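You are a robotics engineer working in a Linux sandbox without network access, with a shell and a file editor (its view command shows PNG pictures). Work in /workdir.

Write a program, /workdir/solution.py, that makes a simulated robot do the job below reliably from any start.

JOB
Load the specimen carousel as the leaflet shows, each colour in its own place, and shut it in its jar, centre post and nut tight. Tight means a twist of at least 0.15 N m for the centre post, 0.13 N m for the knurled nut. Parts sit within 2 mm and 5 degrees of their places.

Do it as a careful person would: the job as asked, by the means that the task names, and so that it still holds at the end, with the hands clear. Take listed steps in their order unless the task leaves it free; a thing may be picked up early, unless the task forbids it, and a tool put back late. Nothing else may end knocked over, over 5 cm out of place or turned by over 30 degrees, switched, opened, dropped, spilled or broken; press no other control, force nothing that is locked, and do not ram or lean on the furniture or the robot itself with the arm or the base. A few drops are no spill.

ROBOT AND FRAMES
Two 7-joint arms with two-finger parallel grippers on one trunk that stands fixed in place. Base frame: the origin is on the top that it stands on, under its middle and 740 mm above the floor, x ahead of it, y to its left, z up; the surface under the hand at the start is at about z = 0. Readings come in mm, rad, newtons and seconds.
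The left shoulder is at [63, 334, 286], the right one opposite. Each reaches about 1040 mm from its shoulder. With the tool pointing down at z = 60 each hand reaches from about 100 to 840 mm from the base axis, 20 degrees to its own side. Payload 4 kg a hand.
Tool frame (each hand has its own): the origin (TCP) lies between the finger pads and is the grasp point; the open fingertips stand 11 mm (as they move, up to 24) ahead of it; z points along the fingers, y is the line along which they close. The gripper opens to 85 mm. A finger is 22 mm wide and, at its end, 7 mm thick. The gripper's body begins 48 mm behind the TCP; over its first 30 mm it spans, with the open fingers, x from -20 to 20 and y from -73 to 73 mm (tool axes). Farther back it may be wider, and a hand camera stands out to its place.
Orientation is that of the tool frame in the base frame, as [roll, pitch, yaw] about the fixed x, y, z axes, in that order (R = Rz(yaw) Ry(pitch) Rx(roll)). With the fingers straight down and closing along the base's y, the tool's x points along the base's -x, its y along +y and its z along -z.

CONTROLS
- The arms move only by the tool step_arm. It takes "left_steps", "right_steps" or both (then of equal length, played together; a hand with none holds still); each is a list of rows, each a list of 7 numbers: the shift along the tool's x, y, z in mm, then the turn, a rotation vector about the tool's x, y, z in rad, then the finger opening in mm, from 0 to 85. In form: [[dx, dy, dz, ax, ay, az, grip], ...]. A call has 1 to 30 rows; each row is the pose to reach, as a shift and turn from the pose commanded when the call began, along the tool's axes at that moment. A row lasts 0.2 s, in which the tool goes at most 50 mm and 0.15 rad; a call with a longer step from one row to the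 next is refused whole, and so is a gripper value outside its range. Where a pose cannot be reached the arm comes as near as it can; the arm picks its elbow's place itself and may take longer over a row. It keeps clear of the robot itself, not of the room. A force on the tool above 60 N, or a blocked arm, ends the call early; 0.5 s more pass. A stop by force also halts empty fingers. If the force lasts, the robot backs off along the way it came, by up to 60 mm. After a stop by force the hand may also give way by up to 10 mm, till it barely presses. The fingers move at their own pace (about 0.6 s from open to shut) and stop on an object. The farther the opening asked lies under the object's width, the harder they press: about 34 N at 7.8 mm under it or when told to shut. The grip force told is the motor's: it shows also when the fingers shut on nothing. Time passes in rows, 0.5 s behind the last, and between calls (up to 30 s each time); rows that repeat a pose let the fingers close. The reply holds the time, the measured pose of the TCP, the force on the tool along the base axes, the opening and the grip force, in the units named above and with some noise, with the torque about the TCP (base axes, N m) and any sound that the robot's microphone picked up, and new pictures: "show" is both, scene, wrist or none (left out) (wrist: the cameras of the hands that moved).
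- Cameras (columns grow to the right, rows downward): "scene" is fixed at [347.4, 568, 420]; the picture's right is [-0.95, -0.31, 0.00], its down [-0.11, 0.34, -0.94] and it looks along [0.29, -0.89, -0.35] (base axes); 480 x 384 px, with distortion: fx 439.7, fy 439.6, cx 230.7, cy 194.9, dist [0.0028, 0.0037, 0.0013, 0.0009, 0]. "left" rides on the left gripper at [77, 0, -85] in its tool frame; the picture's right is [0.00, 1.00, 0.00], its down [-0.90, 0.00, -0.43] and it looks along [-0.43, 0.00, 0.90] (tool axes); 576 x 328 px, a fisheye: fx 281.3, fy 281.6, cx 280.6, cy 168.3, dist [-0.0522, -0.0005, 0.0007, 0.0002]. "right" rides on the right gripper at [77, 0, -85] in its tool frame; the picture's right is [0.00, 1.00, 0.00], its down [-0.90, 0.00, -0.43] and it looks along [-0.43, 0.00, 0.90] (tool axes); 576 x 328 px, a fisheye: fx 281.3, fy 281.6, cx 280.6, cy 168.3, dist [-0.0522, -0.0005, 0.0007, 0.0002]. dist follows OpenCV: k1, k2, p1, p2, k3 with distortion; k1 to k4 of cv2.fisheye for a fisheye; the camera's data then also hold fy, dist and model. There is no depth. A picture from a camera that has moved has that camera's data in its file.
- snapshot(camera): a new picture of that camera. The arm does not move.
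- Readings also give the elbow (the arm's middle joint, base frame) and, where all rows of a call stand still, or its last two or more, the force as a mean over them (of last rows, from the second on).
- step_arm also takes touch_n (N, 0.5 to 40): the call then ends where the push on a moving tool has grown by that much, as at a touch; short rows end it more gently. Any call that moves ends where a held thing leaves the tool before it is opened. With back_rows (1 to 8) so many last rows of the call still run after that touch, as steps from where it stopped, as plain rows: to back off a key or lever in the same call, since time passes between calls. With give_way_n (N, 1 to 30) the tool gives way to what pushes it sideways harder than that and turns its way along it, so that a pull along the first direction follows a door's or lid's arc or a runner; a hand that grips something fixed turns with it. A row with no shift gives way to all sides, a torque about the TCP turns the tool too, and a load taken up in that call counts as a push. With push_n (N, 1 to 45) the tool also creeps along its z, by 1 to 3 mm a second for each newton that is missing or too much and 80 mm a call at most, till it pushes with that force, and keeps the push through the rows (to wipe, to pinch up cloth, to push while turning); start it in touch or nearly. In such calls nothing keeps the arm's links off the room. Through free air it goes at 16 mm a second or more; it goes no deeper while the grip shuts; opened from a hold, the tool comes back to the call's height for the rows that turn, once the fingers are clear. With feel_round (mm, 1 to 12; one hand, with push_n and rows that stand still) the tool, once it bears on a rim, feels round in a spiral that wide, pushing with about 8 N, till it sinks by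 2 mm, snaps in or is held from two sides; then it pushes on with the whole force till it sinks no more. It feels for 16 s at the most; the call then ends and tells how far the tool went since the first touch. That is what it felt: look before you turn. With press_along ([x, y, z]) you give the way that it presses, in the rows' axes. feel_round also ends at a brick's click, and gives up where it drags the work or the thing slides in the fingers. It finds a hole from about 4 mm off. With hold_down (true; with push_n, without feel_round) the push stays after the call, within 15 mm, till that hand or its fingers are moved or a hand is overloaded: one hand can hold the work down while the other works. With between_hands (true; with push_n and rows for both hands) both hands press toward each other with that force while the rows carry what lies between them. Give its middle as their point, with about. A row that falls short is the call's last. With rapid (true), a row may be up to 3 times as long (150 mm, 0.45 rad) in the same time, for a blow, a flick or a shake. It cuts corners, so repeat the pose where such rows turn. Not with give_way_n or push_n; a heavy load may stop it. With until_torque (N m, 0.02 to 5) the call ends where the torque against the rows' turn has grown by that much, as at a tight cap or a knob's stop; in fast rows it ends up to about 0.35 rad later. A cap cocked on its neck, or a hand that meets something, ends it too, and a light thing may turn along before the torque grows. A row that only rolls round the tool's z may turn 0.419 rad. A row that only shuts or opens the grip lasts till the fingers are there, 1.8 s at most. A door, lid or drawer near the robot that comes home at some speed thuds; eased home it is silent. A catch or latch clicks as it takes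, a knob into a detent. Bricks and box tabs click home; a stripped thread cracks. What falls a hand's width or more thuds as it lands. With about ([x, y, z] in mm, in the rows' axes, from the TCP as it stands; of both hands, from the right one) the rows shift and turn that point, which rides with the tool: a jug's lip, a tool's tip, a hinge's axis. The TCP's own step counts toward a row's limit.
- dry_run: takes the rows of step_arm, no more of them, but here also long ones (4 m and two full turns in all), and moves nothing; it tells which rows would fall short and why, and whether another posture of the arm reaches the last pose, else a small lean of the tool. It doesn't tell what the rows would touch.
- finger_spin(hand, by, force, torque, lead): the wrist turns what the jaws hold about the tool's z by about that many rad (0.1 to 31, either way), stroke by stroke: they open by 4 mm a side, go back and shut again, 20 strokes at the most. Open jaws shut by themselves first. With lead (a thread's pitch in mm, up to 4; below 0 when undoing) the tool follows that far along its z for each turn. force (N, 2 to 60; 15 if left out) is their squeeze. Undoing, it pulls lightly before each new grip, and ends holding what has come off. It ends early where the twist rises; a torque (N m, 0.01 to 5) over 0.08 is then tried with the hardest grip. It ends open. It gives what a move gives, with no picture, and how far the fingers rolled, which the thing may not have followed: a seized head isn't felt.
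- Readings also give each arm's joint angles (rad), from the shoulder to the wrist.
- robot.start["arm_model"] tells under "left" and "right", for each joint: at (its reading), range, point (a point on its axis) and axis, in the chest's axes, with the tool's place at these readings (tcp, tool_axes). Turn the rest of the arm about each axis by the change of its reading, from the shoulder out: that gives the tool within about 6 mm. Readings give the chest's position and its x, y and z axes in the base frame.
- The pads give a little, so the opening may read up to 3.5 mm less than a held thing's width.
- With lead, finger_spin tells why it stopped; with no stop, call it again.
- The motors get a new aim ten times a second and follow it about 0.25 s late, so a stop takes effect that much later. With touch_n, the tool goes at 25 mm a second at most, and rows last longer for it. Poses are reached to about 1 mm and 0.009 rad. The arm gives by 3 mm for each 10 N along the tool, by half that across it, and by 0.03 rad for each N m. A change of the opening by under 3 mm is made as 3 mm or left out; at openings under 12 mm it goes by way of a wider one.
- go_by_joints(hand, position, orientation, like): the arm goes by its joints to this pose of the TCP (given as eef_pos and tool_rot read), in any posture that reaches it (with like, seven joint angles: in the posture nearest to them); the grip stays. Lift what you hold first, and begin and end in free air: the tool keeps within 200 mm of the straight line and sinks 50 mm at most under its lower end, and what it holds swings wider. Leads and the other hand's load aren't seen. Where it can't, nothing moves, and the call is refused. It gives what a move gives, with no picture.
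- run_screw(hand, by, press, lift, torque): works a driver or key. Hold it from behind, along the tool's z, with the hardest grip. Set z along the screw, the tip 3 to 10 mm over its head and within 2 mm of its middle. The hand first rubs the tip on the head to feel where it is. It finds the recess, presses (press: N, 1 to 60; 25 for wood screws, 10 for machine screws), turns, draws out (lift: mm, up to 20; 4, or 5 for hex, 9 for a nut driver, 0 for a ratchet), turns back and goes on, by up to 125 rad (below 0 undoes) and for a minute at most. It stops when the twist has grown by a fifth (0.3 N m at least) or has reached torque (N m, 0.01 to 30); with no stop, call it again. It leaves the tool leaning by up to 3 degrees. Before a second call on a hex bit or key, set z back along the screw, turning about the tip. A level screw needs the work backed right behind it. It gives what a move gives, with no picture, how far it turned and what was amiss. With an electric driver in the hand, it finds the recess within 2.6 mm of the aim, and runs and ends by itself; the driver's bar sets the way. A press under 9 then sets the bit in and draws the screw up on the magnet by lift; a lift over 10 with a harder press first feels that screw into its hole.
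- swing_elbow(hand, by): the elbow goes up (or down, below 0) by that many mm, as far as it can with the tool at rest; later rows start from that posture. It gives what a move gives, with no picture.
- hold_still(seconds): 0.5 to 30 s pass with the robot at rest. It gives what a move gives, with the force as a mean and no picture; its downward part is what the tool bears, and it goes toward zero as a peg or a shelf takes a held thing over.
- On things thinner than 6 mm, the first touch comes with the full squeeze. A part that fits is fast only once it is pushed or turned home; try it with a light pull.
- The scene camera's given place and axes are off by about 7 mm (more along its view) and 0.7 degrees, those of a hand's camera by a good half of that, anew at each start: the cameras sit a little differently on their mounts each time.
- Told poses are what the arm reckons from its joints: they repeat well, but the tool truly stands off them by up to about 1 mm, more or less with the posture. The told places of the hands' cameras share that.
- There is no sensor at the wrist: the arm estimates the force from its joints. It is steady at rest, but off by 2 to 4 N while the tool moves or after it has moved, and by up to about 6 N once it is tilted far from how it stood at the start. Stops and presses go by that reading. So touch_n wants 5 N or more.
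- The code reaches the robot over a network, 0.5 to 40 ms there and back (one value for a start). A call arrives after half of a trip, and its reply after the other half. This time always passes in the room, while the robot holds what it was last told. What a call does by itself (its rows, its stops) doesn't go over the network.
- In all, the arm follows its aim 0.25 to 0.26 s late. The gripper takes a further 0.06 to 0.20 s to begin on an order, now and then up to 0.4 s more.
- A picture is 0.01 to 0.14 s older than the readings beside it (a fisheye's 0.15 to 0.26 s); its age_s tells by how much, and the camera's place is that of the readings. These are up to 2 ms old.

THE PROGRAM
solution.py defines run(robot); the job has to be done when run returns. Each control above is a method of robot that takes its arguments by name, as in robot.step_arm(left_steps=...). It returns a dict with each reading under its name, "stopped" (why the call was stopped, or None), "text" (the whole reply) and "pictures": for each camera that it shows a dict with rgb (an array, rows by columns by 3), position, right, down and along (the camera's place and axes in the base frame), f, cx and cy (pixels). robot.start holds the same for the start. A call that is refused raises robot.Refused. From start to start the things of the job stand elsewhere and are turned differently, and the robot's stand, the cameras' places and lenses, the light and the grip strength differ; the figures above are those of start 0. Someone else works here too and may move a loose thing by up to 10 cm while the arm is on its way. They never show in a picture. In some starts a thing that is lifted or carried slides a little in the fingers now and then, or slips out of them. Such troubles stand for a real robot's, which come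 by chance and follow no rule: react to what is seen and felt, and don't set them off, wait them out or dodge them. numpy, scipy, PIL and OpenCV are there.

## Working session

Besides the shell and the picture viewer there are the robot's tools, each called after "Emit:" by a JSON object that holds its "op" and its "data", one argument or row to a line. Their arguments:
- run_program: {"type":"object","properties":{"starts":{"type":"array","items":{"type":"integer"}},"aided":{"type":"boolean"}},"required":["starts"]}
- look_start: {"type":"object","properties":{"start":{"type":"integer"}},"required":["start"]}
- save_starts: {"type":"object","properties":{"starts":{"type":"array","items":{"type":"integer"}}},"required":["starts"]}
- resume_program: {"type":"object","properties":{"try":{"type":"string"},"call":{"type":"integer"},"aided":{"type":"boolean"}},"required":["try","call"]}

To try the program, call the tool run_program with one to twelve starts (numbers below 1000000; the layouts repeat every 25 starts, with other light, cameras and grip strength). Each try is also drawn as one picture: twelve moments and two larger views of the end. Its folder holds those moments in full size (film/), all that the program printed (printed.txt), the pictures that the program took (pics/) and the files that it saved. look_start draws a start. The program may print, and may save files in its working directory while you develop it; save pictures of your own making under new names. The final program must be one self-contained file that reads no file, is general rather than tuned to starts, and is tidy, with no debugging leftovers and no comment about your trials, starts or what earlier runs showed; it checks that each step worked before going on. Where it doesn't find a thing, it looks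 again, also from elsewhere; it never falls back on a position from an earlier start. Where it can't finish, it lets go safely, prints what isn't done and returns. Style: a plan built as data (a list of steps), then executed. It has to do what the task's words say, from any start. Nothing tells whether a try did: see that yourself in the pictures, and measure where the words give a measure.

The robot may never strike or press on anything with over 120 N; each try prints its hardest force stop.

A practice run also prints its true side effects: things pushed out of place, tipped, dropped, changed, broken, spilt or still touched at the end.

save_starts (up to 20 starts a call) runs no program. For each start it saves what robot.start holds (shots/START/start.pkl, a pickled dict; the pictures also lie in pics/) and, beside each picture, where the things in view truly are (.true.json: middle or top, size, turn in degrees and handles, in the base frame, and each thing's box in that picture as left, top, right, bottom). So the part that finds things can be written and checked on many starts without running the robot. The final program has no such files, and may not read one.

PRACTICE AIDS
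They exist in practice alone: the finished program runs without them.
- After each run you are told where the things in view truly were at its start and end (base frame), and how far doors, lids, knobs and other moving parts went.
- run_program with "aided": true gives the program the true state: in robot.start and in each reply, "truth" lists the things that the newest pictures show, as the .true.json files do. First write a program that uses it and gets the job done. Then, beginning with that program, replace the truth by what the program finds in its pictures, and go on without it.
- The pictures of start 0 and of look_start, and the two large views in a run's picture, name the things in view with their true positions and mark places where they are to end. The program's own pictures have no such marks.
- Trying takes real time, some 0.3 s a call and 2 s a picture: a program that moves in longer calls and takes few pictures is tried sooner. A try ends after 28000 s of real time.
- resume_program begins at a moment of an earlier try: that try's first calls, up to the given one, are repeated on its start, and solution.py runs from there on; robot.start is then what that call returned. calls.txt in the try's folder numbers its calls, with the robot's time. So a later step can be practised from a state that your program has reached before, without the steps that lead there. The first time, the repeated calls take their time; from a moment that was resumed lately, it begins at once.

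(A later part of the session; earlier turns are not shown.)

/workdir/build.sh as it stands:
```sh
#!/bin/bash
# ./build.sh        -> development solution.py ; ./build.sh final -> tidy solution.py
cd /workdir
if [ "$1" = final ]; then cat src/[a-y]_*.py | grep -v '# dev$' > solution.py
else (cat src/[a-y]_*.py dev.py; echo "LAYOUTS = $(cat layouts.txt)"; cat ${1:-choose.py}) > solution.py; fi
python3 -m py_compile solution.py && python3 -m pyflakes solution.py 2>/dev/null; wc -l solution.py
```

```bash
cd /workdir && cat src/e_bench.py src/f_grasp.py
```

```text
# ---------------------------------------------------------------- what stands on the bench

LEAFLET_SIDE = polar(1, np.radians(-130))       # the leaflet stands on this side of the parts and leans away
LEAFLET_GAP = 45                                # so much of the top is free between them


@dataclass(eq=False)
class Part:
    name: str
    kind: str
    paint: str
    seat: np.ndarray = None         # where it belongs, in the frame of the carousel's base
    seated: bool = False
    pose: np.ndarray = None         # None while it isn't known
    last_seen: np.ndarray = None
    leads: list = field(default_factory=list)       # the spots at which searches for it have ended since it was last held
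    misses: list = field(default_factory=list)      # the stances at which the fingers failed to get it

    @property
    def shape(self):
        return SHAPES[self.kind]

    @property
    def racked(self):
        return self.kind == "stub" and self.pose is not None and is_upright(self.pose) and self.pose[2, 3] == RACK_TOP

    def lose(self):
        if self.pose is not None:
            self.last_seen = self.pose[:3, 3]
        self.pose = None


def gap_to(shape, pose, points):
    """The least distance from the points to a part; below 0 if one lies inside it."""
    local = moved(np.linalg.inv(pose), points)
    radial, height = shape.radial(local), local[:, 2]
    gaps = []
    for radius, bottom, top in shape.drums:
        beside, beyond = radial - radius, np.maximum(bottom - height, height - top)
        gaps.append(np.where((beside > 0) & (beyond > 0), np.hypot(beside, beyond), np.maximum(beside, beyond)).min())
    return min(gaps)


class Bench:
    """What is known of the things on the bench. The base's x axis points at its key pin."""

    def __init__(self, parts):
        self.parts = parts
        self.base, self.rack = Part("base", "base", "black"), Part("rack", "rack", "black")
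        self.ground = None      # the hull round the places at which things stood: the top is flat within it

    def things(self, *without):
        return [(part.shape, part.pose) for part in (self.base, self.rack, *self.parts)
                if part.pose is not None and part not in without]

    def of_kind(self, kind):
        return [part for part in self.parts if part.kind == kind]

    def loose_by(self, part):
        """The loose parts that stand near this one, the nearest first."""
        def gap(other):
            return distance(other.pose, part.pose) - other.shape.radius

        loose = [other for other in self.parts if other is not part and other.kind != "stub" and not other.seated]
        return sorted((other for other in loose if gap(other) < 130), key=gap)

    def place_of(self, part):
        return self.base.pose @ part.seat

    def red_faces(self):
        """Points on the faces of the red parts that are in their seats, in the frame of the carousel's base."""
        reds = [part for part in self.parts if part.seated and part.paint == "red"]
        return [moved(part.seat, circle(np.mean(part.shape.face[:2]), part.shape.face[2], 0.7)[0]) for part in reds]

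    def put_base(self, pose):
        self.base.pose = pose
        for part in self.parts:
            if part.seated:
                part.pose = self.place_of(part)

    def note_ground(self):
        prints = [moved(pose, circle(shape.drums[0][0], 0, 20)[0])[:, :2] for shape, pose in self.things() if is_upright(pose)]
        known = [self.ground.points[self.ground.vertices]] if self.ground else []
        self.ground = ConvexHull(np.concatenate(prints + known))

    def outside(self, points):
        return (points[:, :2] @ self.ground.equations[:, :2].T + self.ground.equations[:, 2]).max(1)

    def trespass(self, points):
        """How far the points stray into the room that is left to the leaflet."""
        if self.ground is None:
            return 0
        points, sides = np.reshape(points, (-1, 3)), self.ground.equations
        sides = sides[sides[:, :2] @ LEAFLET_SIDE[:2] > 0.9]
        beyond = points[:, :2] @ sides[:, :2].T + sides[:, 2]
        return (beyond - LEAFLET_GAP - 0.4 * points[:, 2:]).max(initial=0)

    def gaps(self, points, *without):
        """The distances from the points to those things that are near them."""
        low, high = points.min(0) - 30, points.max(0) + 30
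        return np.array([30] + [gap_to(shape, pose, points) for shape, pose in self.things(*without)
                                if np.all(pose[:3, 3] + max(shape.radius, shape.top) > low)
                                and np.all(pose[:3, 3] - shape.radius < high)])

    def level_at(self, points, margin, *without):
        """For each point, the height of the highest face within margin of its plumb line."""
        levels = np.zeros(len(points))
        for shape, pose in self.things(*without):
            radial = shape.radial(moved(np.linalg.inv(pose), points))
            for radius, _, top in shape.drums if is_upright(pose) else ():
                levels = np.maximum(levels, (radial < radius + margin) * (pose[2, 3] + top + radius * slope_of(pose)))
        return levels

    def may_rest(self, part, spots, standing):
        """Those of the spots that lie on a free face, and not on the leaflet. A stub stands only in a hole."""
        levels = self.level_at(np.reshape(spots, (-1, 3)), 4, part)
        lowest = RACK_TOP if standing and part.kind == "stub" else 0
        return [spot for spot, level in zip(spots, levels) if abs(max(level, lowest) - spot[2]) < 0.1 and not self.trespass(spot)]

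    def likely_spots(self, part, views, centres, span, standing):
        """Where a part of this kind may be, within span of one of the centres and on its level; the likeliest first."""
        finder = standing_candidates if standing else fallen_candidates
        ranked = [entry for centre in centres for entry in finder(views, part.shape, centre, span)]
        return self.may_rest(part, [spot for _, spot in best_first(ranked)], standing)[:200]

    def spot(self, parts, views, centre, span):
        """Look in the pictures for these parts, all of one kind and upright on the level of centre."""
        for part in parts:
            part.lose()
        spots = self.likely_spots(parts[0], views, [centre], span, True)
        found = [(merit, paint, pose) for paint in {part.paint for part in parts}
                 for merit, pose in standing_sightings(views, parts[0].shape, paint, spots)]
        for merit, paint, pose in best_first(found):
            part = next((part for part in parts if part.paint == paint and part.pose is None), None)
            if part and merit > (0.5 if part.kind == "stub" else 0.65) and self.may_rest(part, [pose[:3, 3]], True):
                part.pose = pose
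                log("spot", part.name, "%.2f" % merit, pose[:3, 3].round())  # dev

    def spot_all(self, views, centre):
        """Find every part. Those that the leaflet's pictures can pass for come last, when the ground is known."""
        self.ground = self.rack.pose = None
        for part in self.parts:
            part.lose()
        for kinds in (("plate", "lid"), ("collar", "post", "mount", "nut")):
            for kind in kinds:
                self.spot(self.of_kind(kind), views, np.r_[centre[:2], 0], 450)
            self.note_ground()
        stubs = self.of_kind("stub")
        self.spot(stubs, views, np.r_[centre[:2], RACK_TOP], 450)
        places = [stub.pose[:3, 3] for stub in stubs if stub.racked]
        if places:
            middle = np.median(places, axis=0)
            self.spot(stubs, views, middle, 135)
            for stub in stubs:
                stub.last_seen = middle

    def put_rack(self):
        """Tell from the stubs in it where the rack stands."""
        places = np.float32([part.pose[:2, 3] for part in self.parts if part.racked]).reshape(-1, 2)
        middle, sides, degrees = cv2.minAreaRect(places)
        log("rack", middle, sides, degrees)  # dev
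        if np.abs(np.sort(sides)[::-1] - RACK_HOLES).max() > 10:
            raise Trouble("the stubs that were found don't stand as the rack's holes do")
        self.rack.pose = pose_of([*middle, 0], turn(np.radians(degrees + 90 * (sides[1] > sides[0])) * UP))

    def follow_rack(self, views):
        """Find the stubs that are left in the rack anew, and move the rack with them."""
        stubs = [part for part in self.parts if part.racked]
        self.spot(stubs, views, self.rack.pose[:3, 3] + RACK_TOP * UP, 220)
        pairs = np.array([(stub.last_seen, stub.pose[:3, 3]) for stub in stubs if stub.racked])
        if len(pairs):
            before, after = pairs.mean(0)
            angle = np.angle(np.vdot(*((pairs - pairs.mean(0)) @ (1, 1j, 0)).T))
            self.rack.pose = pose_of(after, turn(angle * UP)) @ pose_of(-before) @ self.rack.pose

    def sightings(self, part, views, centre, span):
        """The poses, standing or fallen, in which the part seems to show within span of centre; the best first."""
        def spots(standing, *likeliest):
            return [*likeliest, *self.likely_spots(part, views, centres, span, standing)]

        levels = {pose[2, 3] + top for shape, pose in self.things() for radius, _, top in shape.drums if radius > 50}
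        centres = [np.r_[centre[:2], level] for level in levels | {0, RACK_TOP}]
        free_seats = [self.place_of(other)[:3, 3] for other in self.of_kind(part.kind) if not other.seated]
        found = standing_sightings(views, part.shape, part.paint, spots(True, *free_seats))
        if not any(part.shape.rests):
            return best_first(found + self.propped_sightings(part, views, centre, span))
        for spot in spots(False, *self.may_rest(part, centres, False))[:16]:
            found += fallen_sightings(views, part.shape, part.paint, spot)
        return best_first(found)

    def propped(self, part, spot):
        """The pose of a wide part over the spot, with its edge on whatever stands there."""
        radius, spot = part.shape.radius, spot * (1, 1, 0)
        rim = circle(radius - 2, 0)[0]
        levels = self.level_at(spot + rim, 0, part)
        uphill = unit(levels @ rim)
        lean = np.arctan((levels / (radius + rim @ uphill)).max())
        return pose_of(spot + radius * np.sin(lean) * UP, turn(lean * np.cross(uphill, UP)))

    def propped_sightings(self, part, views, centre, span):
        """The poses in which a wide part may have come down with its edge on something, each with its merit."""
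        ranked = [entry for height in (8, 16)
                  for entry in standing_candidates(views, part.shape, np.r_[centre[:2], height], span, 2.0)]
        guesses = [self.propped(part, spot) for _, spot in best_first(ranked)[:40] if not self.trespass(spot)]
        guesses = [pose for pose in guesses if is_upright(pose) and slope_of(pose) > 0.01
                   and coat_match(views, part.shape, part.paint, pose) > 0.3]
        fits = [fit_resting(views, part.shape, pose, 8) for pose in guesses[:6]]
        return [(share * coat_match(views, part.shape, part.paint, pose), pose) for pose, share in fits]

    def bare_spots(self, part, margin):
        """Spots on the bare top that have room for the part and this margin round it."""
        radius = part.shape.radius
        spots = np.concatenate([grid(450, 30) + self.base.pose[:3, 3], [part.pose[:3, 3]]]) * (1, 1, 0)
        return list(spots[(self.outside(spots) < 10 - radius) & (self.level_at(spots, radius + margin, part) == 0)])


# ---------------------------------------------------------------- ways to hold a part
#
# A "hold" is a part's pose in the tool frame. A part that has fallen over, or that lies too far off to be
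# taken from straight above, is taken with the fingers tilted, put down at another tilt and taken again.

TILTS = np.radians(np.arange(-30, 61, 3))
SWINGS = np.radians(np.arange(-120, 121, 10))       # headings, counted from the arm's bearing
PAD = 11                                            # half the width of a finger
REGRIP = 20                                         # the cost of putting a part down and taking it again


def is_ready(shape, hold):
    """Whether a part that is held so can be put into its seat: the fingers are in line and end above its underside."""
    corners = moved(np.linalg.inv(hold), [(side, 0, tip_lead(shape.width)) for side in (-PAD, PAD)])
    return -hold[2, 2] > np.cos(shape.slant) and corners[:, 2].min() > -0.8


def releases(shape, hold):
    """The ways to put a held part down: the cost of what is left to do, its lean, the tilt, the height of its middle."""
    middle, sines, cosines = moved(hold, shape.middle * UP), np.sin(TILTS), np.cos(TILTS)
    leans = np.arccos(np.clip(sines * hold[0, 2] - cosines * hold[2, 2], -1, 1))
    over_fingers = sines * middle[0] + PAD * np.abs(sines) + cosines * (tip_lead(shape.width) - middle[2]) + 1
    for index, rest in enumerate(np.radians(shape.rests)):
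        height = clearance(shape, pose_of(UP, turn([0, rest, 0])))
        misses, falls = np.abs(leans - rest), np.maximum(over_fingers - height, 0)
        costs = np.where((misses < 0.17) & (falls < 5), REGRIP * (index + 1) + 10 * misses + falls + np.abs(TILTS), np.inf)
        best = costs.argmin()
        yield costs[best], rest, TILTS[best], height + falls[best]


def work_left(shape, hold):
    return 0 if is_ready(shape, hold) else min(releases(shape, hold))[0]


def headings_for(pose, bearing):
    """The headings at which the fingers close on a part's diameter."""
    if slope_of(pose) < 0.01:
        return bearing + SWINGS
    return bearing + wrapped(heading_of(pose) + np.array([0, np.pi]) - bearing)


def standing_grasps(shape, pose, bearing):
    """Groups of stances that hold a standing part alike, each with a cost and the part's width between the fingers."""
    for tilt in TILTS:
        crossing = 17 * tilt        # tilted pads hold the part near their lower corner
        tips = shape.tips if abs(tilt) < shape.slant else shape.waist + 1.5
        spot = moved(pose, (tips + (PAD - abs(crossing)) * abs(np.sin(tilt)) + PAD * slope_of(pose)) * UP)
        point = (-crossing, 0, tip_lead(shape.width))
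        stances = [stance_with(point, spot, heading, tilt) for heading in headings_for(pose, bearing)]
        yield stances, 8 * abs(tilt) + 2 * (tilt != 0), shape.width


def fallen_grasps(shape, pose, bearing):
    """The same for a fallen part. Where its diameter can't be got at, it may be taken askew from straight above."""
    middle, room = moved(pose, shape.middle * UP), clearance(shape, pose) - 1.5
    groups = headings_for(pose, bearing).reshape(1 if slope_of(pose) < 0.01 else 2, -1)
    for headings, tilt, aside in product(groups, TILTS[::2], range(-8, 9, 2)):
        askew = abs(lean_of(pose, headings[0]) - tilt)
        deepest = shape.middle - 0.8 - (PAD + abs(aside)) * askew if askew < shape.slant else 6
        depth = min((room - PAD * abs(np.sin(tilt)) - aside * np.sin(tilt)) / np.cos(tilt), deepest)
        if depth > 0:
            point = (aside, 0, tip_lead(shape.width) - depth)
            cost = 2 * abs(tilt) + 0.1 * abs(aside) + 4 / (1 + depth)
            yield [stance_with(point, middle, heading, tilt) for heading in headings], cost, shape.width
    for heading, aside in product(bearing + np.radians(np.arange(-120, 121, 5)), range(-8, 9, 4)):
        across = polar(1, heading + np.pi / 2)
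        extents = (moved(pose, part_points(shape)) - middle) @ across
        spot, width = middle + (extents.max() + extents.min()) / 2 * across, np.ptp(extents)
        yield [stance_with((aside, 0, tip_lead(width) - min(room, 6)), spot, heading, 0)], 8 + 0.04 * aside ** 2, width
```

```bash
cd /workdir && cat src/g_hand.py
```

```text
# ---------------------------------------------------------------- looking, taking and putting down

LOOK_GAP = 45           # the hand looks at a part from this far off before it takes it
CAMERA_TILT = 0.445     # with this tilt the camera looks straight down
BERTH = 12              # by this much the hand passes over things
CLEAR, FAINT = 0.55, 0.35       # the merits of a sighting that is trusted at once, and at last
LOOKOUTS = [np.array([x, y]) for x in (400, 580, 760, 940) for y in (-600, -360, -120, 120)]


def lookouts(near):
    """The place itself, and then places ever farther off."""
    return [near[:2], *sorted(LOOKOUTS, key=lambda place: np.linalg.norm(place - near[:2]))]


class Hand:
    """The working arm with its camera, and the part that it holds."""

    def __init__(self, robot, bench):
        self.arm, self.bench = Arm(robot, "right"), bench
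        self.camera = Camera(robot.start["pictures"]["right"], self.arm.pose)
        self.held, self.hold, self.held_width = None, None, 0

    # -------- moving

    def points_at(self, stance, openings):
        load = [moved(self.hold, part_points(self.held.shape))] if self.held else []
        return moved(tool_pose(stance), np.concatenate([hand_points(round(opening)) for opening in openings] + load))

    def clear_height(self, stance, openings):
        """The least height of the stance at which the hand, with what it holds, passes over the things there."""
        points = self.points_at(stance, openings)
        return stance[2] + BERTH + (self.bench.level_at(points, BERTH, self.held) - points[:, 2]).max()

    def crowding(self, stance, opening, part, *further):
        """How hard the things round the part hem the hand in at the stance and above it; infinite if it can't go there."""
        stances = [stance, raised(stance, LOOK_GAP), raised(stance, 15), *further]
        if not all(self.arm.reaches(stance) for stance in stances):
            return np.inf
        points = np.concatenate([moved(tool_pose(stance), hand_points(round(opening))) for stance in stances])
        gaps, trespass = self.bench.gaps(points, part, self.held), self.bench.trespass(points)
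        if min(gaps.min(), points[:, 2].min()) < 0.3 or trespass > 40:
            return np.inf
        low_elbow = max(50 - elbow_room(self.arm.highest_elbow(stance)), 0)
        return ((np.maximum(7 - gaps, 0) ** 2).sum() + trespass + low_elbow) / 10

    def route(self, goal, openings):
        """Corners that lead to over the goal. A held part goes no higher than it has to, so that it can't fall far."""
        start = self.arm.stance
        line = [self.arm.within_reach(stance) for stance in [start, *between(start, goal, 20)]]
        heights = np.array([self.clear_height(stance, openings) for stance in line])
        heights[0], heights[-1] = max(heights[0], start[2] + (20 if self.held else 0)), max(heights[-1], goal[2])
        if self.held:
            ramp = 10 * np.arange(len(line))
            heights = np.maximum.accumulate(np.maximum.accumulate((heights - ramp)[::-1])[::-1] + ramp)
            return [raised(stance, height - stance[2]) for stance, height in zip(line, heights)]
        return [raised(end, max(heights.max(), 85) - end[2]) for end in (start, goal)]

    def travel(self, *ending, grip=None):
        """Go over the things on the way and through the last corners; return the view from there."""
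        grip = None if self.held else grip
        corners = [*self.route(ending[0], {self.arm.width, grip or self.arm.width}), *ending]
        return self.go(along(self.arm.stance, corners, 25 if self.held else 40), grip)

    def go(self, stances, grip=None):
        """Go through the stances and return the view from the last."""
        stances = [self.arm.within_reach(stance) for stance in stances]
        arrived = self.arm.sweep(stances + stances[-1:], grip, show="wrist")
        self.check_grip()
        self.arm.true_up()
        if not arrived or np.linalg.norm(self.arm.pose[:3, 3] - stances[-1][:3]) > 15:
            raise Trouble(f"the arm didn't get where it was sent ({self.arm.stopped})")
        return View(self.camera, self.arm.reply["pictures"]["right"]["rgb"], self.arm.pose, self.arm.width)

    # -------- looking

    def lookout(self, spot):
        """The stance at which the camera looks straight down from that spot, or from as near to it as is safe."""
        stance = self.arm.within_reach(stance_with(self.camera.mount[:3, 3], spot, 0, CAMERA_TILT))
        while self.bench.trespass(self.points_at(stance, [OPEN])) > 0:
            stance = self.arm.within_reach(displaced(stance, -10 * LEAFLET_SIDE))
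        return raised(stance, max(self.clear_height(stance, [SHUT, OPEN]) - stance[2], 0))

    def look_at(self, place, height):
        """Two views, side by side, from this height over the place."""
        first = self.travel(self.lookout(np.array([place[0], place[1] - height / 4, height])), grip=15)
        return [first, self.travel(self.lookout(first.eye[:3, 3] + (0, height / 2, 0)))]

    def close_sightings(self, part, place, height, examined):
        """Look at the place, and then from close by at whatever seems to be the part and wasn't examined before."""
        for merit, pose in self.bench.sightings(part, self.look_at(place, height), place, 200)[:6]:
            spot = spot_under(part.shape, pose)
            log("seems", part.name, "%.2f" % merit, spot, "%.2f" % pose[2, 2])  # dev
            if merit > 0.25 and all(np.linalg.norm((spot - other)[:2]) > 15 for other in examined):
                examined.append(spot)
                yield from self.bench.sightings(part, self.look_at(spot, spot[2] + part.shape.top + 165), spot, 30)[:1]

    def search(self, part):
        """Look for a part, first where it was seen last. The longer that takes, the less clearly it has to show."""
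        near = self.bench.base.pose[:3, 3] if part.last_seen is None else part.last_seen
        best, best_pose = 0, None
        for height, examined in ((250, part.leads[2:]), (210, [])):
            for count, place in enumerate(lookouts(near)):
                for merit, pose in self.close_sightings(part, place, height, examined):
                    log("close", "%.2f" % merit, spot_under(part.shape, pose).round(), "%.2f" % pose[2, 2])  # dev
                    if merit > best:
                        best, best_pose = merit, pose
                    if best > CLEAR:
                        break
                if best > max(CLEAR - 0.04 * count, FAINT):
                    part.pose = best_pose
                    part.leads.append(spot_under(part.shape, best_pose))
                    return
        raise DeadEnd(f"the {part.name} is nowhere to be seen")

    def find_lost(self):
        for part in self.bench.parts:
            if part.pose is None:
                self.search(part)

    def measure(self, part, view):
        """Measure a part that rests close by; tell whether it is there."""
        pose, share = fit_resting([view], part.shape, part.pose, 6, 0.2)
        if part.kind == "plate":
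            pose = pose @ pose_of(0, turn((key_hole_bearing([view], pose[:3, 3]) - yaw_of(pose)) * UP))
            pose, share = settle(lambda at, reach: plate_traces([view], at, reach), pose, (2, 2, 0, 0, 0, 0.05), (2, 1.5))
        match = coat_match([view], part.shape, part.paint, pose)
        log("measure", part.name, "shift", pose[:3, 3] - part.pose[:3, 3], "share %.2f paint %.2f" % (share, match))  # dev
        shows = share > 0.42 and match > 0.3
        if shows:
            part.pose = right_way_round(view, part.shape, pose)
        return shows

    def doubt(self, part):
        """Stop relying on where the part was; if that was in the rack, the rack may have been moved."""
        if part.racked:
            self.bench.follow_rack(self.look_at(self.bench.rack.pose[:3, 3], 300))
        else:
            part.lose()

    # -------- taking

    def drawbacks(self, part, stance):
        """What speaks against a grasp: that it has failed, or that the plate's key hole can't be seen and turned home."""
        cost = REGRIP * sum(np.abs(stance - miss)[3:].max() < 0.25 for miss in part.misses)
        if part.kind == "plate":
            from_key, base = stance[3] - yaw_of(part.pose), self.bench.base.pose
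            swing = wrapped(yaw_of(base) + from_key - self.arm.bearing(base[:3, 3]))
            cost += 1.5 * (1 - np.cos(from_key)) + (0.3 * abs(swing) if abs(swing) < 2.1 else REGRIP)
        return cost

    def best_grasp(self, part, limit=np.inf):
        """The stance at which the part is best taken, its width there and the opening; None if there is none."""
        bearing, options = self.arm.bearing(part.pose[:3, 3]), []
        for stances, cost, width in (standing_grasps if is_upright(part.pose) else fallen_grasps)(part.shape, part.pose, bearing):
            cost += work_left(part.shape, np.linalg.inv(tool_pose(stances[0])) @ part.pose)
            for stance in stances:
                price = cost + 0.5 * abs(stance[3] - bearing) + self.drawbacks(part, stance)
                options += [(price, (stance, width, width + 12)), (price + 1, (stance, width, width + 6))]

        def crowding(choice):
            grasp, _, opening = choice
            return self.crowding(grasp, opening, part, *(backed_off(grasp, gap) for gap in (15, 30, LOOK_GAP)))

        return cheapest(options, crowding, limit)

    def make_room(self, part):
        """Move the loose part that keeps the fingers from this one; tell whether there was one."""
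        for other in self.bench.loose_by(part)[:2]:
            pose, other.pose = other.pose, None
            freed = self.best_grasp(part)
            other.pose = pose
            if freed and self.best_grasp(other):
                self.take(other)
                self.set_aside(shunned=part.pose[:3, 3])
                return True
        return False

    def take(self, part):
        """Look at the part from close by and grip it. If it doesn't show there, it is sought; if found there again, taken."""
        doubted = None
        for _ in range(6):
            self.find_lost()
            expected, choice = part.pose, self.best_grasp(part)
            if choice is None and self.make_room(part):
                continue
            if choice is None:
                part.lose()
                raise Trouble(f"there is no room to take the {part.name}")
            grasp, width, opening = choice
            log("grasp", part.name, grasp, "width %.1f opening %.1f" % (width, opening))  # dev
            view = self.travel(backed_off(grasp, LOOK_GAP), grip=opening)
            if self.measure(part, view) or (doubted is not None and distance(doubted, expected) < 3):
                motion = part.pose @ np.linalg.inv(expected)
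                if distance(part.pose, expected) < 4 and abs(yaw_of(motion)) < 0.25:
                    return self.grip(part, self.arm.stance_of(motion @ tool_pose(grasp)), width, view)
            else:
                self.doubt(part)
            doubted = expected
        raise Trouble(f"the {part.name} doesn't stay where it is seen")

    def grip(self, part, grasp, width, view):
        """Go down to the grasp and shut the fingers. If something is in their way, a neighbour may have been moved."""
        opening = self.arm.grip
        self.arm.move(backed_off(grasp, LOOK_GAP - 10), grasp, stride=5, touch_n=8)
        arrived = np.linalg.norm(self.arm.pose[:3, 3] - grasp[:3]) < 3
        if arrived:
            self.arm.jaws(SHUT)
        for other in () if arrived else self.bench.loose_by(part):
            if not self.measure(other, view):
                other.lose()
        if not (arrived and (width - 3.5 if is_upright(part.pose) else 4) < self.arm.width < width + 2):
            part.misses.append(grasp)
            self.arm.jaws(opening)
            self.doubt(part)
            raise Trouble(f"the fingers didn't get hold of the {part.name}")
        self.held, self.hold, self.held_width = part, np.linalg.inv(self.arm.pose) @ part.pose, self.arm.width
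        self.hold[1, 3], part.leads = (np.linalg.inv(tool_pose(grasp)) @ part.pose)[1, 3], []

    def check_grip(self):
        part = self.held
        if part and (self.arm.width < self.held_width / 2 or "left the tool" in (self.arm.stopped or "")):
            part.pose, self.held = self.arm.pose @ self.hold, None
            part.lose()
            raise Trouble(f"the {part.name} slipped out of the fingers")

    def check_hold(self, view):
        """Measure how the held part sits in the fingers, and whether it has slid; tell whether it shows there."""
        shape, axes, expected = self.held.shape, view.tool[:3, :3], view.tool @ self.hold
        tracer = shape_tracer([view], shape)
        guess = best_shift([view], shape, expected, grid(3, 0.5, axes[:, 0], 0.2 * axes[:, 1]))[0]
        pose, share = settle(tracer, guess, (2, 0.5, 0, 0, 0, 0), (1.5, 1.25), axes)
        guess = best_shift([view], shape, expected, grid(6, 0.5, axes[:, 0], axes[:, 2]))[0]
        slid, slid_share = settle(tracer, guess, (2, 0.5, 2, 0, 0.1, 0), (3, 1.5, 1.25), axes)
        log("hold", self.held.name, self.hold[:3, 3], "shift", (pose - expected)[:3, 3] @ axes, "%.2f" % share, "free", (slid - expected)[:3, 3] @ axes,  # dev
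            np.degrees(Rotation.from_matrix(slid[:3, :3] @ expected[:3, :3].T).as_rotvec() @ axes), "%.2f" % slid_share)  # dev
        if slid_share > share + 0.15:
            pose, share = slid, slid_share
        if self.held.kind == "plate":
            pose = settle(lambda at, reach: plate_traces([view], at, reach), pose, (0, 0, 0, 0, 0, 0.06), (6, 3, 1.5))[0]
            log("yaw in hand %.1f" % np.degrees(yaw_of(pose @ np.linalg.inv(expected))))  # dev
        if share > 0.35:
            self.hold = np.linalg.inv(view.tool) @ pose
        return share > 0.35

    # -------- putting down

    def placing(self, pose, heading):
        """The stance at which the held part is upright at the pose. The plate's key decides the heading."""
        tilt = np.arctan2(self.hold[0, 2], -self.hold[2, 2])
        if self.held.kind == "plate":
            bearing = self.arm.bearing(pose[:3, 3])
            heading = bearing + wrapped(yaw_of(pose) - yaw_of(tool_pose([0, 0, 0, bearing, tilt]) @ self.hold))
        return stance_with(self.hold[:3, 3], pose[:3, 3], heading, tilt)

    def release_crowding(self, stance):
        return self.crowding(stance, self.held_width + 8.5, self.held, raised(stance, 30))

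    def best_heading(self, pose):
        """The heading at which the held part is best put at the pose; None if there is no room."""
        return cheapest([(0.5 * abs(swing), self.arm.bearing(pose[:3, 3]) + swing) for swing in SWINGS],
                        lambda heading: self.release_crowding(self.placing(pose, heading)))

    def lower(self, goal, entry):
        """Bring the held part down till it touches, slowly from entry mm above goal on."""
        aimed = displaced(goal, (self.arm.aim - self.arm.pose)[:3, 3] * (1, 1, 0))
        corners = slack_taken_up(raised(aimed, entry + 2))
        self.arm.play(along(self.arm.stance, corners, 5) + between(corners[-1], raised(aimed, -6), 2.5), touch_n=9)
        self.check_grip()
        log("lower", self.held.name, self.arm.pose[:3, 3] - goal[:3], "comp", aimed[:2] - goal[:2])  # dev

    def insert(self, goal, entry, highest):
        """Lower the held part to goal; if it stops short, press it, and then feel for the way in. Tell whether it went in."""
        self.lower(goal, entry)
        for feeling, short in ((False, 1), (True, 2.5)):
            if self.arm.pose[2, 3] - goal[2] > short:
                self.arm.press(10, feeling)
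                self.check_grip()
                log("felt" if feeling else "pressed", self.arm.pose[:3, 3] - goal[:3])  # dev
        return -3 < self.arm.pose[2, 3] - goal[2] < highest

    def let_go(self):
        """Open the fingers a little and rise; return the view from there."""
        self.held = None
        self.arm.jaws(self.held_width + 8.5)
        return self.go(between(self.arm.stance, raised(self.arm.stance, LOOK_GAP), 15))

    def best_release(self, shunned):
        """The stance at which the held part is best put down to be taken again, and the lean at which it then rests."""
        part, here = self.held, self.arm.pose[:3, 3]
        middle, options = moved(self.hold, part.shape.middle * UP), []
        ways = [way for way in releases(part.shape, self.hold) if way[0] < np.inf]
        for spot in self.bench.bare_spots(part, 18) or self.bench.bare_spots(part, 3):
            bearing = self.arm.bearing(spot)
            above = np.r_[spot + (part.shape.top + 2 * LOOK_GAP) * UP, bearing, 0]
            overreach = REGRIP * (not self.arm.reaches(above)) + np.linalg.norm(self.arm.within_reach(above) - above) / 5
            nearness = max(part.shape.radius + 110 - np.linalg.norm(spot - shunned), 0)
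            cost = np.linalg.norm(spot - here) / 50 + overreach + nearness / 2
            options += [(cost + price + 0.5 * abs(swing), (spot, bearing + swing, price, *way))
                        for price, *way in ways for swing in SWINGS[::2]]

        def stance_for(choice):
            spot, heading, _, _, tilt, height = choice
            return stance_with(middle, spot + height * UP, heading, tilt)

        def hindrance(choice):
            spot, _, price, rest, _, _ = choice
            cost = self.release_crowding(stance_for(choice))
            if rest and cost < np.inf:
                trial = resting(part.shape, spot, rest, heading_of(tool_pose(stance_for(choice)) @ self.hold))
                cost += 4 * (self.best_grasp(replace(part, pose=trial, misses=[]), price - 2) is None)
            return cost

        choice = cheapest(options, hindrance)
        if choice is None:
            raise Trouble(f"there is no room to put the {part.name} down")
        return stance_for(choice), choice[3]

    def set_aside(self, shunned=np.inf):
        """Put the held part down on the bare top, well away from the shunned spot if there is one."""
        part, (stance, rest) = self.held, self.best_release(shunned)
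        log("aside", part.name, stance, "rest %.2f" % rest)  # dev
        self.travel(raised(stance, 22))
        self.lower(stance, 4)
        pose = self.arm.pose @ self.hold
        part.pose, part.misses = pose_of(moved(pose, part.shape.middle * UP) * (1, 1, 0), turn(yaw_of(pose) * UP)), []
        if rest:
            part.lose()
        self.let_go()
```

```bash
cd /workdir && cat src/h_job.py src/i_plan.py
```

```text
# ---------------------------------------------------------------- the steps of the job

PARKING = (250, 380, 330)
ELBOW_UP = (0.4, 0.0, 0.0, 1.8, 0.0, 0.9, -0.4)
SURVEY = np.array([(440, -170, 450), (520, -40, 300), (660, -360, 380), (880, -400, 320)])

# how far above its seat, or above the start of its thread, a part may first touch
ENTRY = {"plate": 35, "post": 7, "mount": 7, "collar": 9, "stub": 8, "lid": 30, "nut": 5}


@dataclass(frozen=True)
class Thread:
    pitch: float
    length: float       # from where it catches down to the seat
    tight: float        # the twist that the job asks for, in N m


class Job:
    def __init__(self, robot, parts):
        self.robot, self.bench = robot, Bench(parts)
        self.hand = Hand(robot, self.bench)
        self.arm = self.hand.arm

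    @property
    def plate_is_on(self):
        return self.bench.of_kind("plate")[0].seated

    # -------- getting ready

    def park_idle_hand(self):
        idle = Arm(self.robot, "left")
        if not idle.move(np.r_[PARKING, idle.stance[3:]]):
            raise Trouble("the left hand didn't get out of the way")

    def survey(self):
        """Find the base, calibrate the camera on it, and find every part."""
        hand, bench, middle = self.hand, self.bench, SURVEY.mean(0)
        self.arm.move(raised(self.arm.stance, 400 - self.arm.stance[2]))
        self.arm.go_by_joints(hand.lookout(SURVEY[0]), ELBOW_UP)
        views = [hand.go(between(self.arm.stance, hand.lookout(spot), 40), OPEN) for spot in SURVEY]
        centre, clarity = find_seal(views, middle, 350)
        log("seal", centre, clarity)  # dev
        if clarity < 0.3:
            centre = self.search_base(middle)
        hand.camera.grey = bench_colour(views, centre)
        close = [hand.travel(np.r_[centre[:2], 100, heading, 0], grip=OPEN) for heading in (-1.4, 0, 1.4)]
        views = [View(hand.camera, view.rgb, view.tool, view.opening) for view in views]
        centre, share = calibrate(views + close, centre)
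        log("calibrated", centre, share, hand.camera.mount[:3, 3], hand.camera.grey)  # dev
        if share < 0.5:
            raise Trouble("the base's red ring doesn't show clearly")
        bench.put_base(pose_of(centre, turn(key_pin_bearing(close, centre) * UP)))
        bench.spot_all(views, middle)
        bench.note_ground()
        hand.find_lost()
        bench.put_rack()

    # -------- keeping track of the carousel

    def search_base(self, near):
        for place, height in zip([near[:2], *lookouts(near)], chain([280], repeat(450))):
            view = self.hand.travel(self.hand.lookout(np.r_[place, height]), grip=OPEN)
            centre, clarity = find_seal([view], view.eye[:3, 3], 250)
            if clarity > 0.3:
                return centre
        raise Trouble("the base is nowhere to be seen")

    def measure_carousel(self, view):
        """Measure where the base stands, with the plate if that is on it; tell whether it is there."""
        hand, bench = self.hand, self.bench
        occluders = [(part.shape, part.pose) for part in bench.parts if part.seated and part.kind != "lid"]
        if hand.held and hand.held.kind != "lid":
            occluders.append((hand.held.shape, view.tool @ hand.hold))
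        on_plate = [(shape, pose) for shape, pose in occluders if shape is not SHAPES["plate"]]

        def tracer(pose, reach):
            rim = plate_traces([view], pose, reach, on_plate, PLATE_SEAT) if self.plate_is_on else []
            return seal_traces([view], pose, reach, occluders) + rim

        expected = pose_of(bench.base.pose[:3, 3] * (1, 1, 0), bench.base.pose[:3, :3])
        pose, share = settle(tracer, expected, (3, 3, 0.5, 0, 0, 0.008 * self.plate_is_on), (6, 3, 1.5))
        log("carousel", pose[:3, 3], "%.1f" % np.degrees(yaw_of(pose)), "shift", (pose - bench.base.pose)[:3, 3], "share %.2f" % share)  # dev
        if share > 0.5:
            bench.put_base(pose)
        return share > 0.5

    def find_carousel_again(self):
        hand, bench = self.hand, self.bench
        if hand.held and hand.held.kind in ("plate", "lid"):
            hand.set_aside()
        centre = self.search_base(bench.base.pose[:3, 3])
        bench.put_base(pose_of(centre, bench.base.pose[:3, :3]))
        views = hand.look_at(centre, 260)
        centre = settle(lambda at, reach: seal_traces(views, at, reach), bench.base.pose, (3, 3, 0, 0, 0, 0), (4, 2))[0][:3, 3]
        bench.put_base(pose_of(centre, turn(key_pin_bearing(views, centre, bench.red_faces()) * UP)))
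        bench.note_ground()
        if not self.measure_carousel(views[-1]):
            raise Trouble("the carousel can't be made out")

    # -------- loading it

    def aim(self, part, heading):
        """Hold the part over its seat and look; return the stance at which it would sit there, or None if it can't."""
        hand, bench = self.hand, self.bench
        height = ENTRY[part.kind] + (20 if part.kind in ("post", "nut") else 16)
        hover = raised(hand.placing(bench.place_of(part), heading), height)
        if part.kind == "plate":
            hover = displaced(hover, polar(-20, hover[3]))      # so that the red ring shows beside it
        view = hand.travel(*slack_taken_up(hover))
        if not (hand.check_hold(view) and is_ready(part.shape, hand.hold)):
            return hand.set_aside()
        if not self.measure_carousel(view):
            return self.find_carousel_again()
        place = bench.place_of(part)
        hole = hole_near(view, place[:3, 3]) if part.kind == "stub" else None
        log("hole", None if hole is None else hole - place[:3, 3])  # dev
        return hand.placing(place if hole is None else pose_of(hole), heading)

    def bring(self, part):
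        """Get the part over its seat, held straight; return the stance at which it would sit there."""
        hand = self.hand
        for _ in range(8):
            if hand.held not in (None, part):
                hand.set_aside()
            if hand.held is None:
                hand.take(part)
            heading = hand.best_heading(self.bench.place_of(part)) if is_ready(part.shape, hand.hold) else None
            goal = hand.set_aside() if heading is None else self.aim(part, heading)
            if goal is not None:
                return goal
        raise Trouble(f"the {part.name} couldn't be brought over its place")

    def sits(self, part):
        return is_upright(part.pose) and distance(part.pose, self.bench.place_of(part)) < 2.5

    def fit(self, part):
        """Put the part into its seat on the carousel, and see that it stays there; in doubt, look once more from above."""
        hand, bench = self.hand, self.bench
        if not hand.insert(self.bring(part), ENTRY[part.kind], 4.5):
            raise Trouble(f"the {part.name} didn't go in")
        part.pose = bench.place_of(part)
        part.pose, share = fit_resting([hand.let_go()], part.shape, part.pose, 4)
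        log("left", part.name, (part.pose - bench.place_of(part))[:3, 3], "share %.2f" % share)  # dev
        if share < 0.35 or not self.sits(part):
            part.lose()
            self.find_carousel_again()
            hand.search(part)
        if not self.sits(part):
            raise Trouble(f"the {part.name} doesn't show in its place")
        part.seated, part.pose = True, bench.place_of(part)

    def tighten(self, thread):
        """Spin what is between the fingers till it resists; tell whether it ran down its thread and is tight."""
        needed, rolled, force = 2 * np.pi * thread.length / thread.pitch, 0, 15
        for _ in range(6):
            rolled += self.arm.spin(18, force, 1.6 * thread.tight, thread.pitch)
            stop = self.arm.stopped or ""
            if "torque asked" in stop or number_after("at about", stop) > 1.15 * thread.tight:
                return rolled > 0.6 * needed
            if rolled > needed + 20:
                break
            force = 60 if stop else force
        return False

    def screw_on(self, part, thread):
        """Set the part on its thread and turn it till it is tight."""
        hand = self.hand
        if not hand.insert(raised(self.bring(part), thread.length), ENTRY[part.kind], 2.5):
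            raise Trouble(f"the {part.name} didn't go onto its thread")
        if not self.tighten(thread):
            self.unscrew(thread)
            raise Trouble(f"the {part.name} didn't run down its thread")
        DEV.twist_test(self)  # dev
        part.seated, part.pose = True, self.bench.place_of(part)
        hand.let_go()

    def unscrew(self, thread):
        for _ in range(4):
            self.arm.spin(-20, 30, 1.0, thread.pitch)
            if self.arm.width < self.hand.held_width + 2:
                return self.arm.jaws(SHUT)
        raise DeadEnd(f"the {self.hand.held.name} is stuck on its thread")

    # -------- after a mishap, and at the end

    def recover(self, afresh):
        """Get clear after a step went wrong; to begin afresh, put the part down and measure the carousel anew."""
        self.arm.move(self.arm.within_reach(raised(self.arm.stance, 30)), stride=15)
        self.hand.check_grip()
        if afresh and self.hand.held:
            self.hand.set_aside()
            self.find_carousel_again()

    def withdraw(self):
        hand = self.hand
        if hand.held and self.arm.width > hand.held_width + 2:
            hand.let_go()
        elif hand.held:
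            hand.set_aside()
        hand.go(between(self.arm.stance, raised(self.arm.stance, 120), 40))
        self.arm.jaws(OPEN)


# ---------------------------------------------------------------- the plan

# The leaflet's places, in degrees from the key pin, anticlockwise as seen from above, in its order.
MOUNTS = {"black": 60, "red": 300, "green": 180}
STUBS = {"yellow": 36, "black": 72, "orange": 108, "blue": 144, "white": 180,
         "red": 216, "teal": 252, "pink": 288, "green": 324, "purple": 0}
ATTEMPTS = 8


@dataclass
class Step:
    title: str
    action: callable
    arguments: tuple = ()


def seat_at(height, radius=0, degrees=0):
    return pose_of(polar(radius, np.radians(degrees), height))


def make_plan():
    def fitting(name, kind, paint, seat):
        return Step(f"put the {name} in its place", Job.fit, (Part(name, kind, paint, seat),))

    def screwing(name, kind, paint, seat, thread):
        return Step(f"screw the {name} tight", Job.screw_on, (Part(name, kind, paint, seat), thread))

    return [
        Step("move the left hand aside", Job.park_idle_hand),
        Step("find the parts", Job.survey),
        fitting("plate", "plate", "white", seat_at(PLATE_SEAT)),
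        screwing("centre post", "post", "brass", seat_at(44), Thread(pitch=1.25, length=4.8, tight=0.15)),
        *(fitting(f"{paint} mount", "mount", paint, seat_at(24, 34, degrees)) for paint, degrees in MOUNTS.items()),
        *(fitting(f"{paint} mount's collar", "collar", "copper", seat_at(34, 34, degrees)) for paint, degrees in MOUNTS.items()),
        *(fitting(f"{paint} stub", "stub", paint, seat_at(PLATE_TOP, 66, degrees)) for paint, degrees in STUBS.items()),
        fitting("lid", "lid", "white", seat_at(16)),
        screwing("knurled nut", "nut", "black", seat_at(82), Thread(pitch=1.0, length=7.1, tight=0.13)),
    ]


def carry_out(job, step):
    """Try the step till it works; tell whether it did."""
    for attempt in range(ATTEMPTS):
        log("=== STEP", step.title)  # dev
        try:
            if attempt:
                job.recover(afresh=attempt % 3 == 0)
            step.action(job, *step.arguments)
            return True
        except (Trouble, DeadEnd, job.robot.Refused) as trouble:
            print(f"{step.title}: {trouble}")
            log("TROUBLE", trouble)  # dev
            if isinstance(trouble, DeadEnd):
                break
    return False


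def run(robot):
    robot = DEV.begin(robot)  # dev
    plan = make_plan()
    job = Job(robot, [step.arguments[0] for step in plan if step.arguments])
    plan = DEV.choose(job, plan)  # dev
    while plan and carry_out(job, plan[0]):
        plan.pop(0)
    carry_out(job, Step("take the hand away", Job.withdraw))
    print("Not done: " + "; ".join(step.title for step in plan) if plan else "The carousel is loaded and shut in its jar.")
    DEV.end()  # dev
```

```bash
cd /workdir && ./build.sh final && python3 lint.py; grep -n "log(\|DEV\|open(\|import " solution.py; cp solution.py final_v1.py
```

```text
1818 solution.py
once only: []
undefined: set()
long lines: []
['        shows = in_the_open(view, moved(pose, points), occluders)', 'def in_the_open(view, points, occluders):', '            shows = in_the_open(view, moved(pose, points), occluders)', '            print(f"{step.title}: {trouble}")', '    print("Not done: " + "; ".join(step.title for step in plan) if plan else "The carousel is loaded and shut in its jar.")']
7:import re
8:from dataclasses import dataclass, field, replace
9:from functools import cached_property, lru_cache
10:from itertools import chain, product, repeat
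12:import cv2
13:import numpy as np
14:from scipy.ndimage import gaussian_filter1d, maximum_filter
15:from scipy.optimize import least_squares
16:from scipy.spatial import ConvexHull
17:from scipy.spatial.transform import Rotation
429:        shows = in_the_open(view, moved(pose, points), occluders)
434:def in_the_open(view, points, occluders):
452:            shows = in_the_open(view, moved(pose, points), occluders)
```

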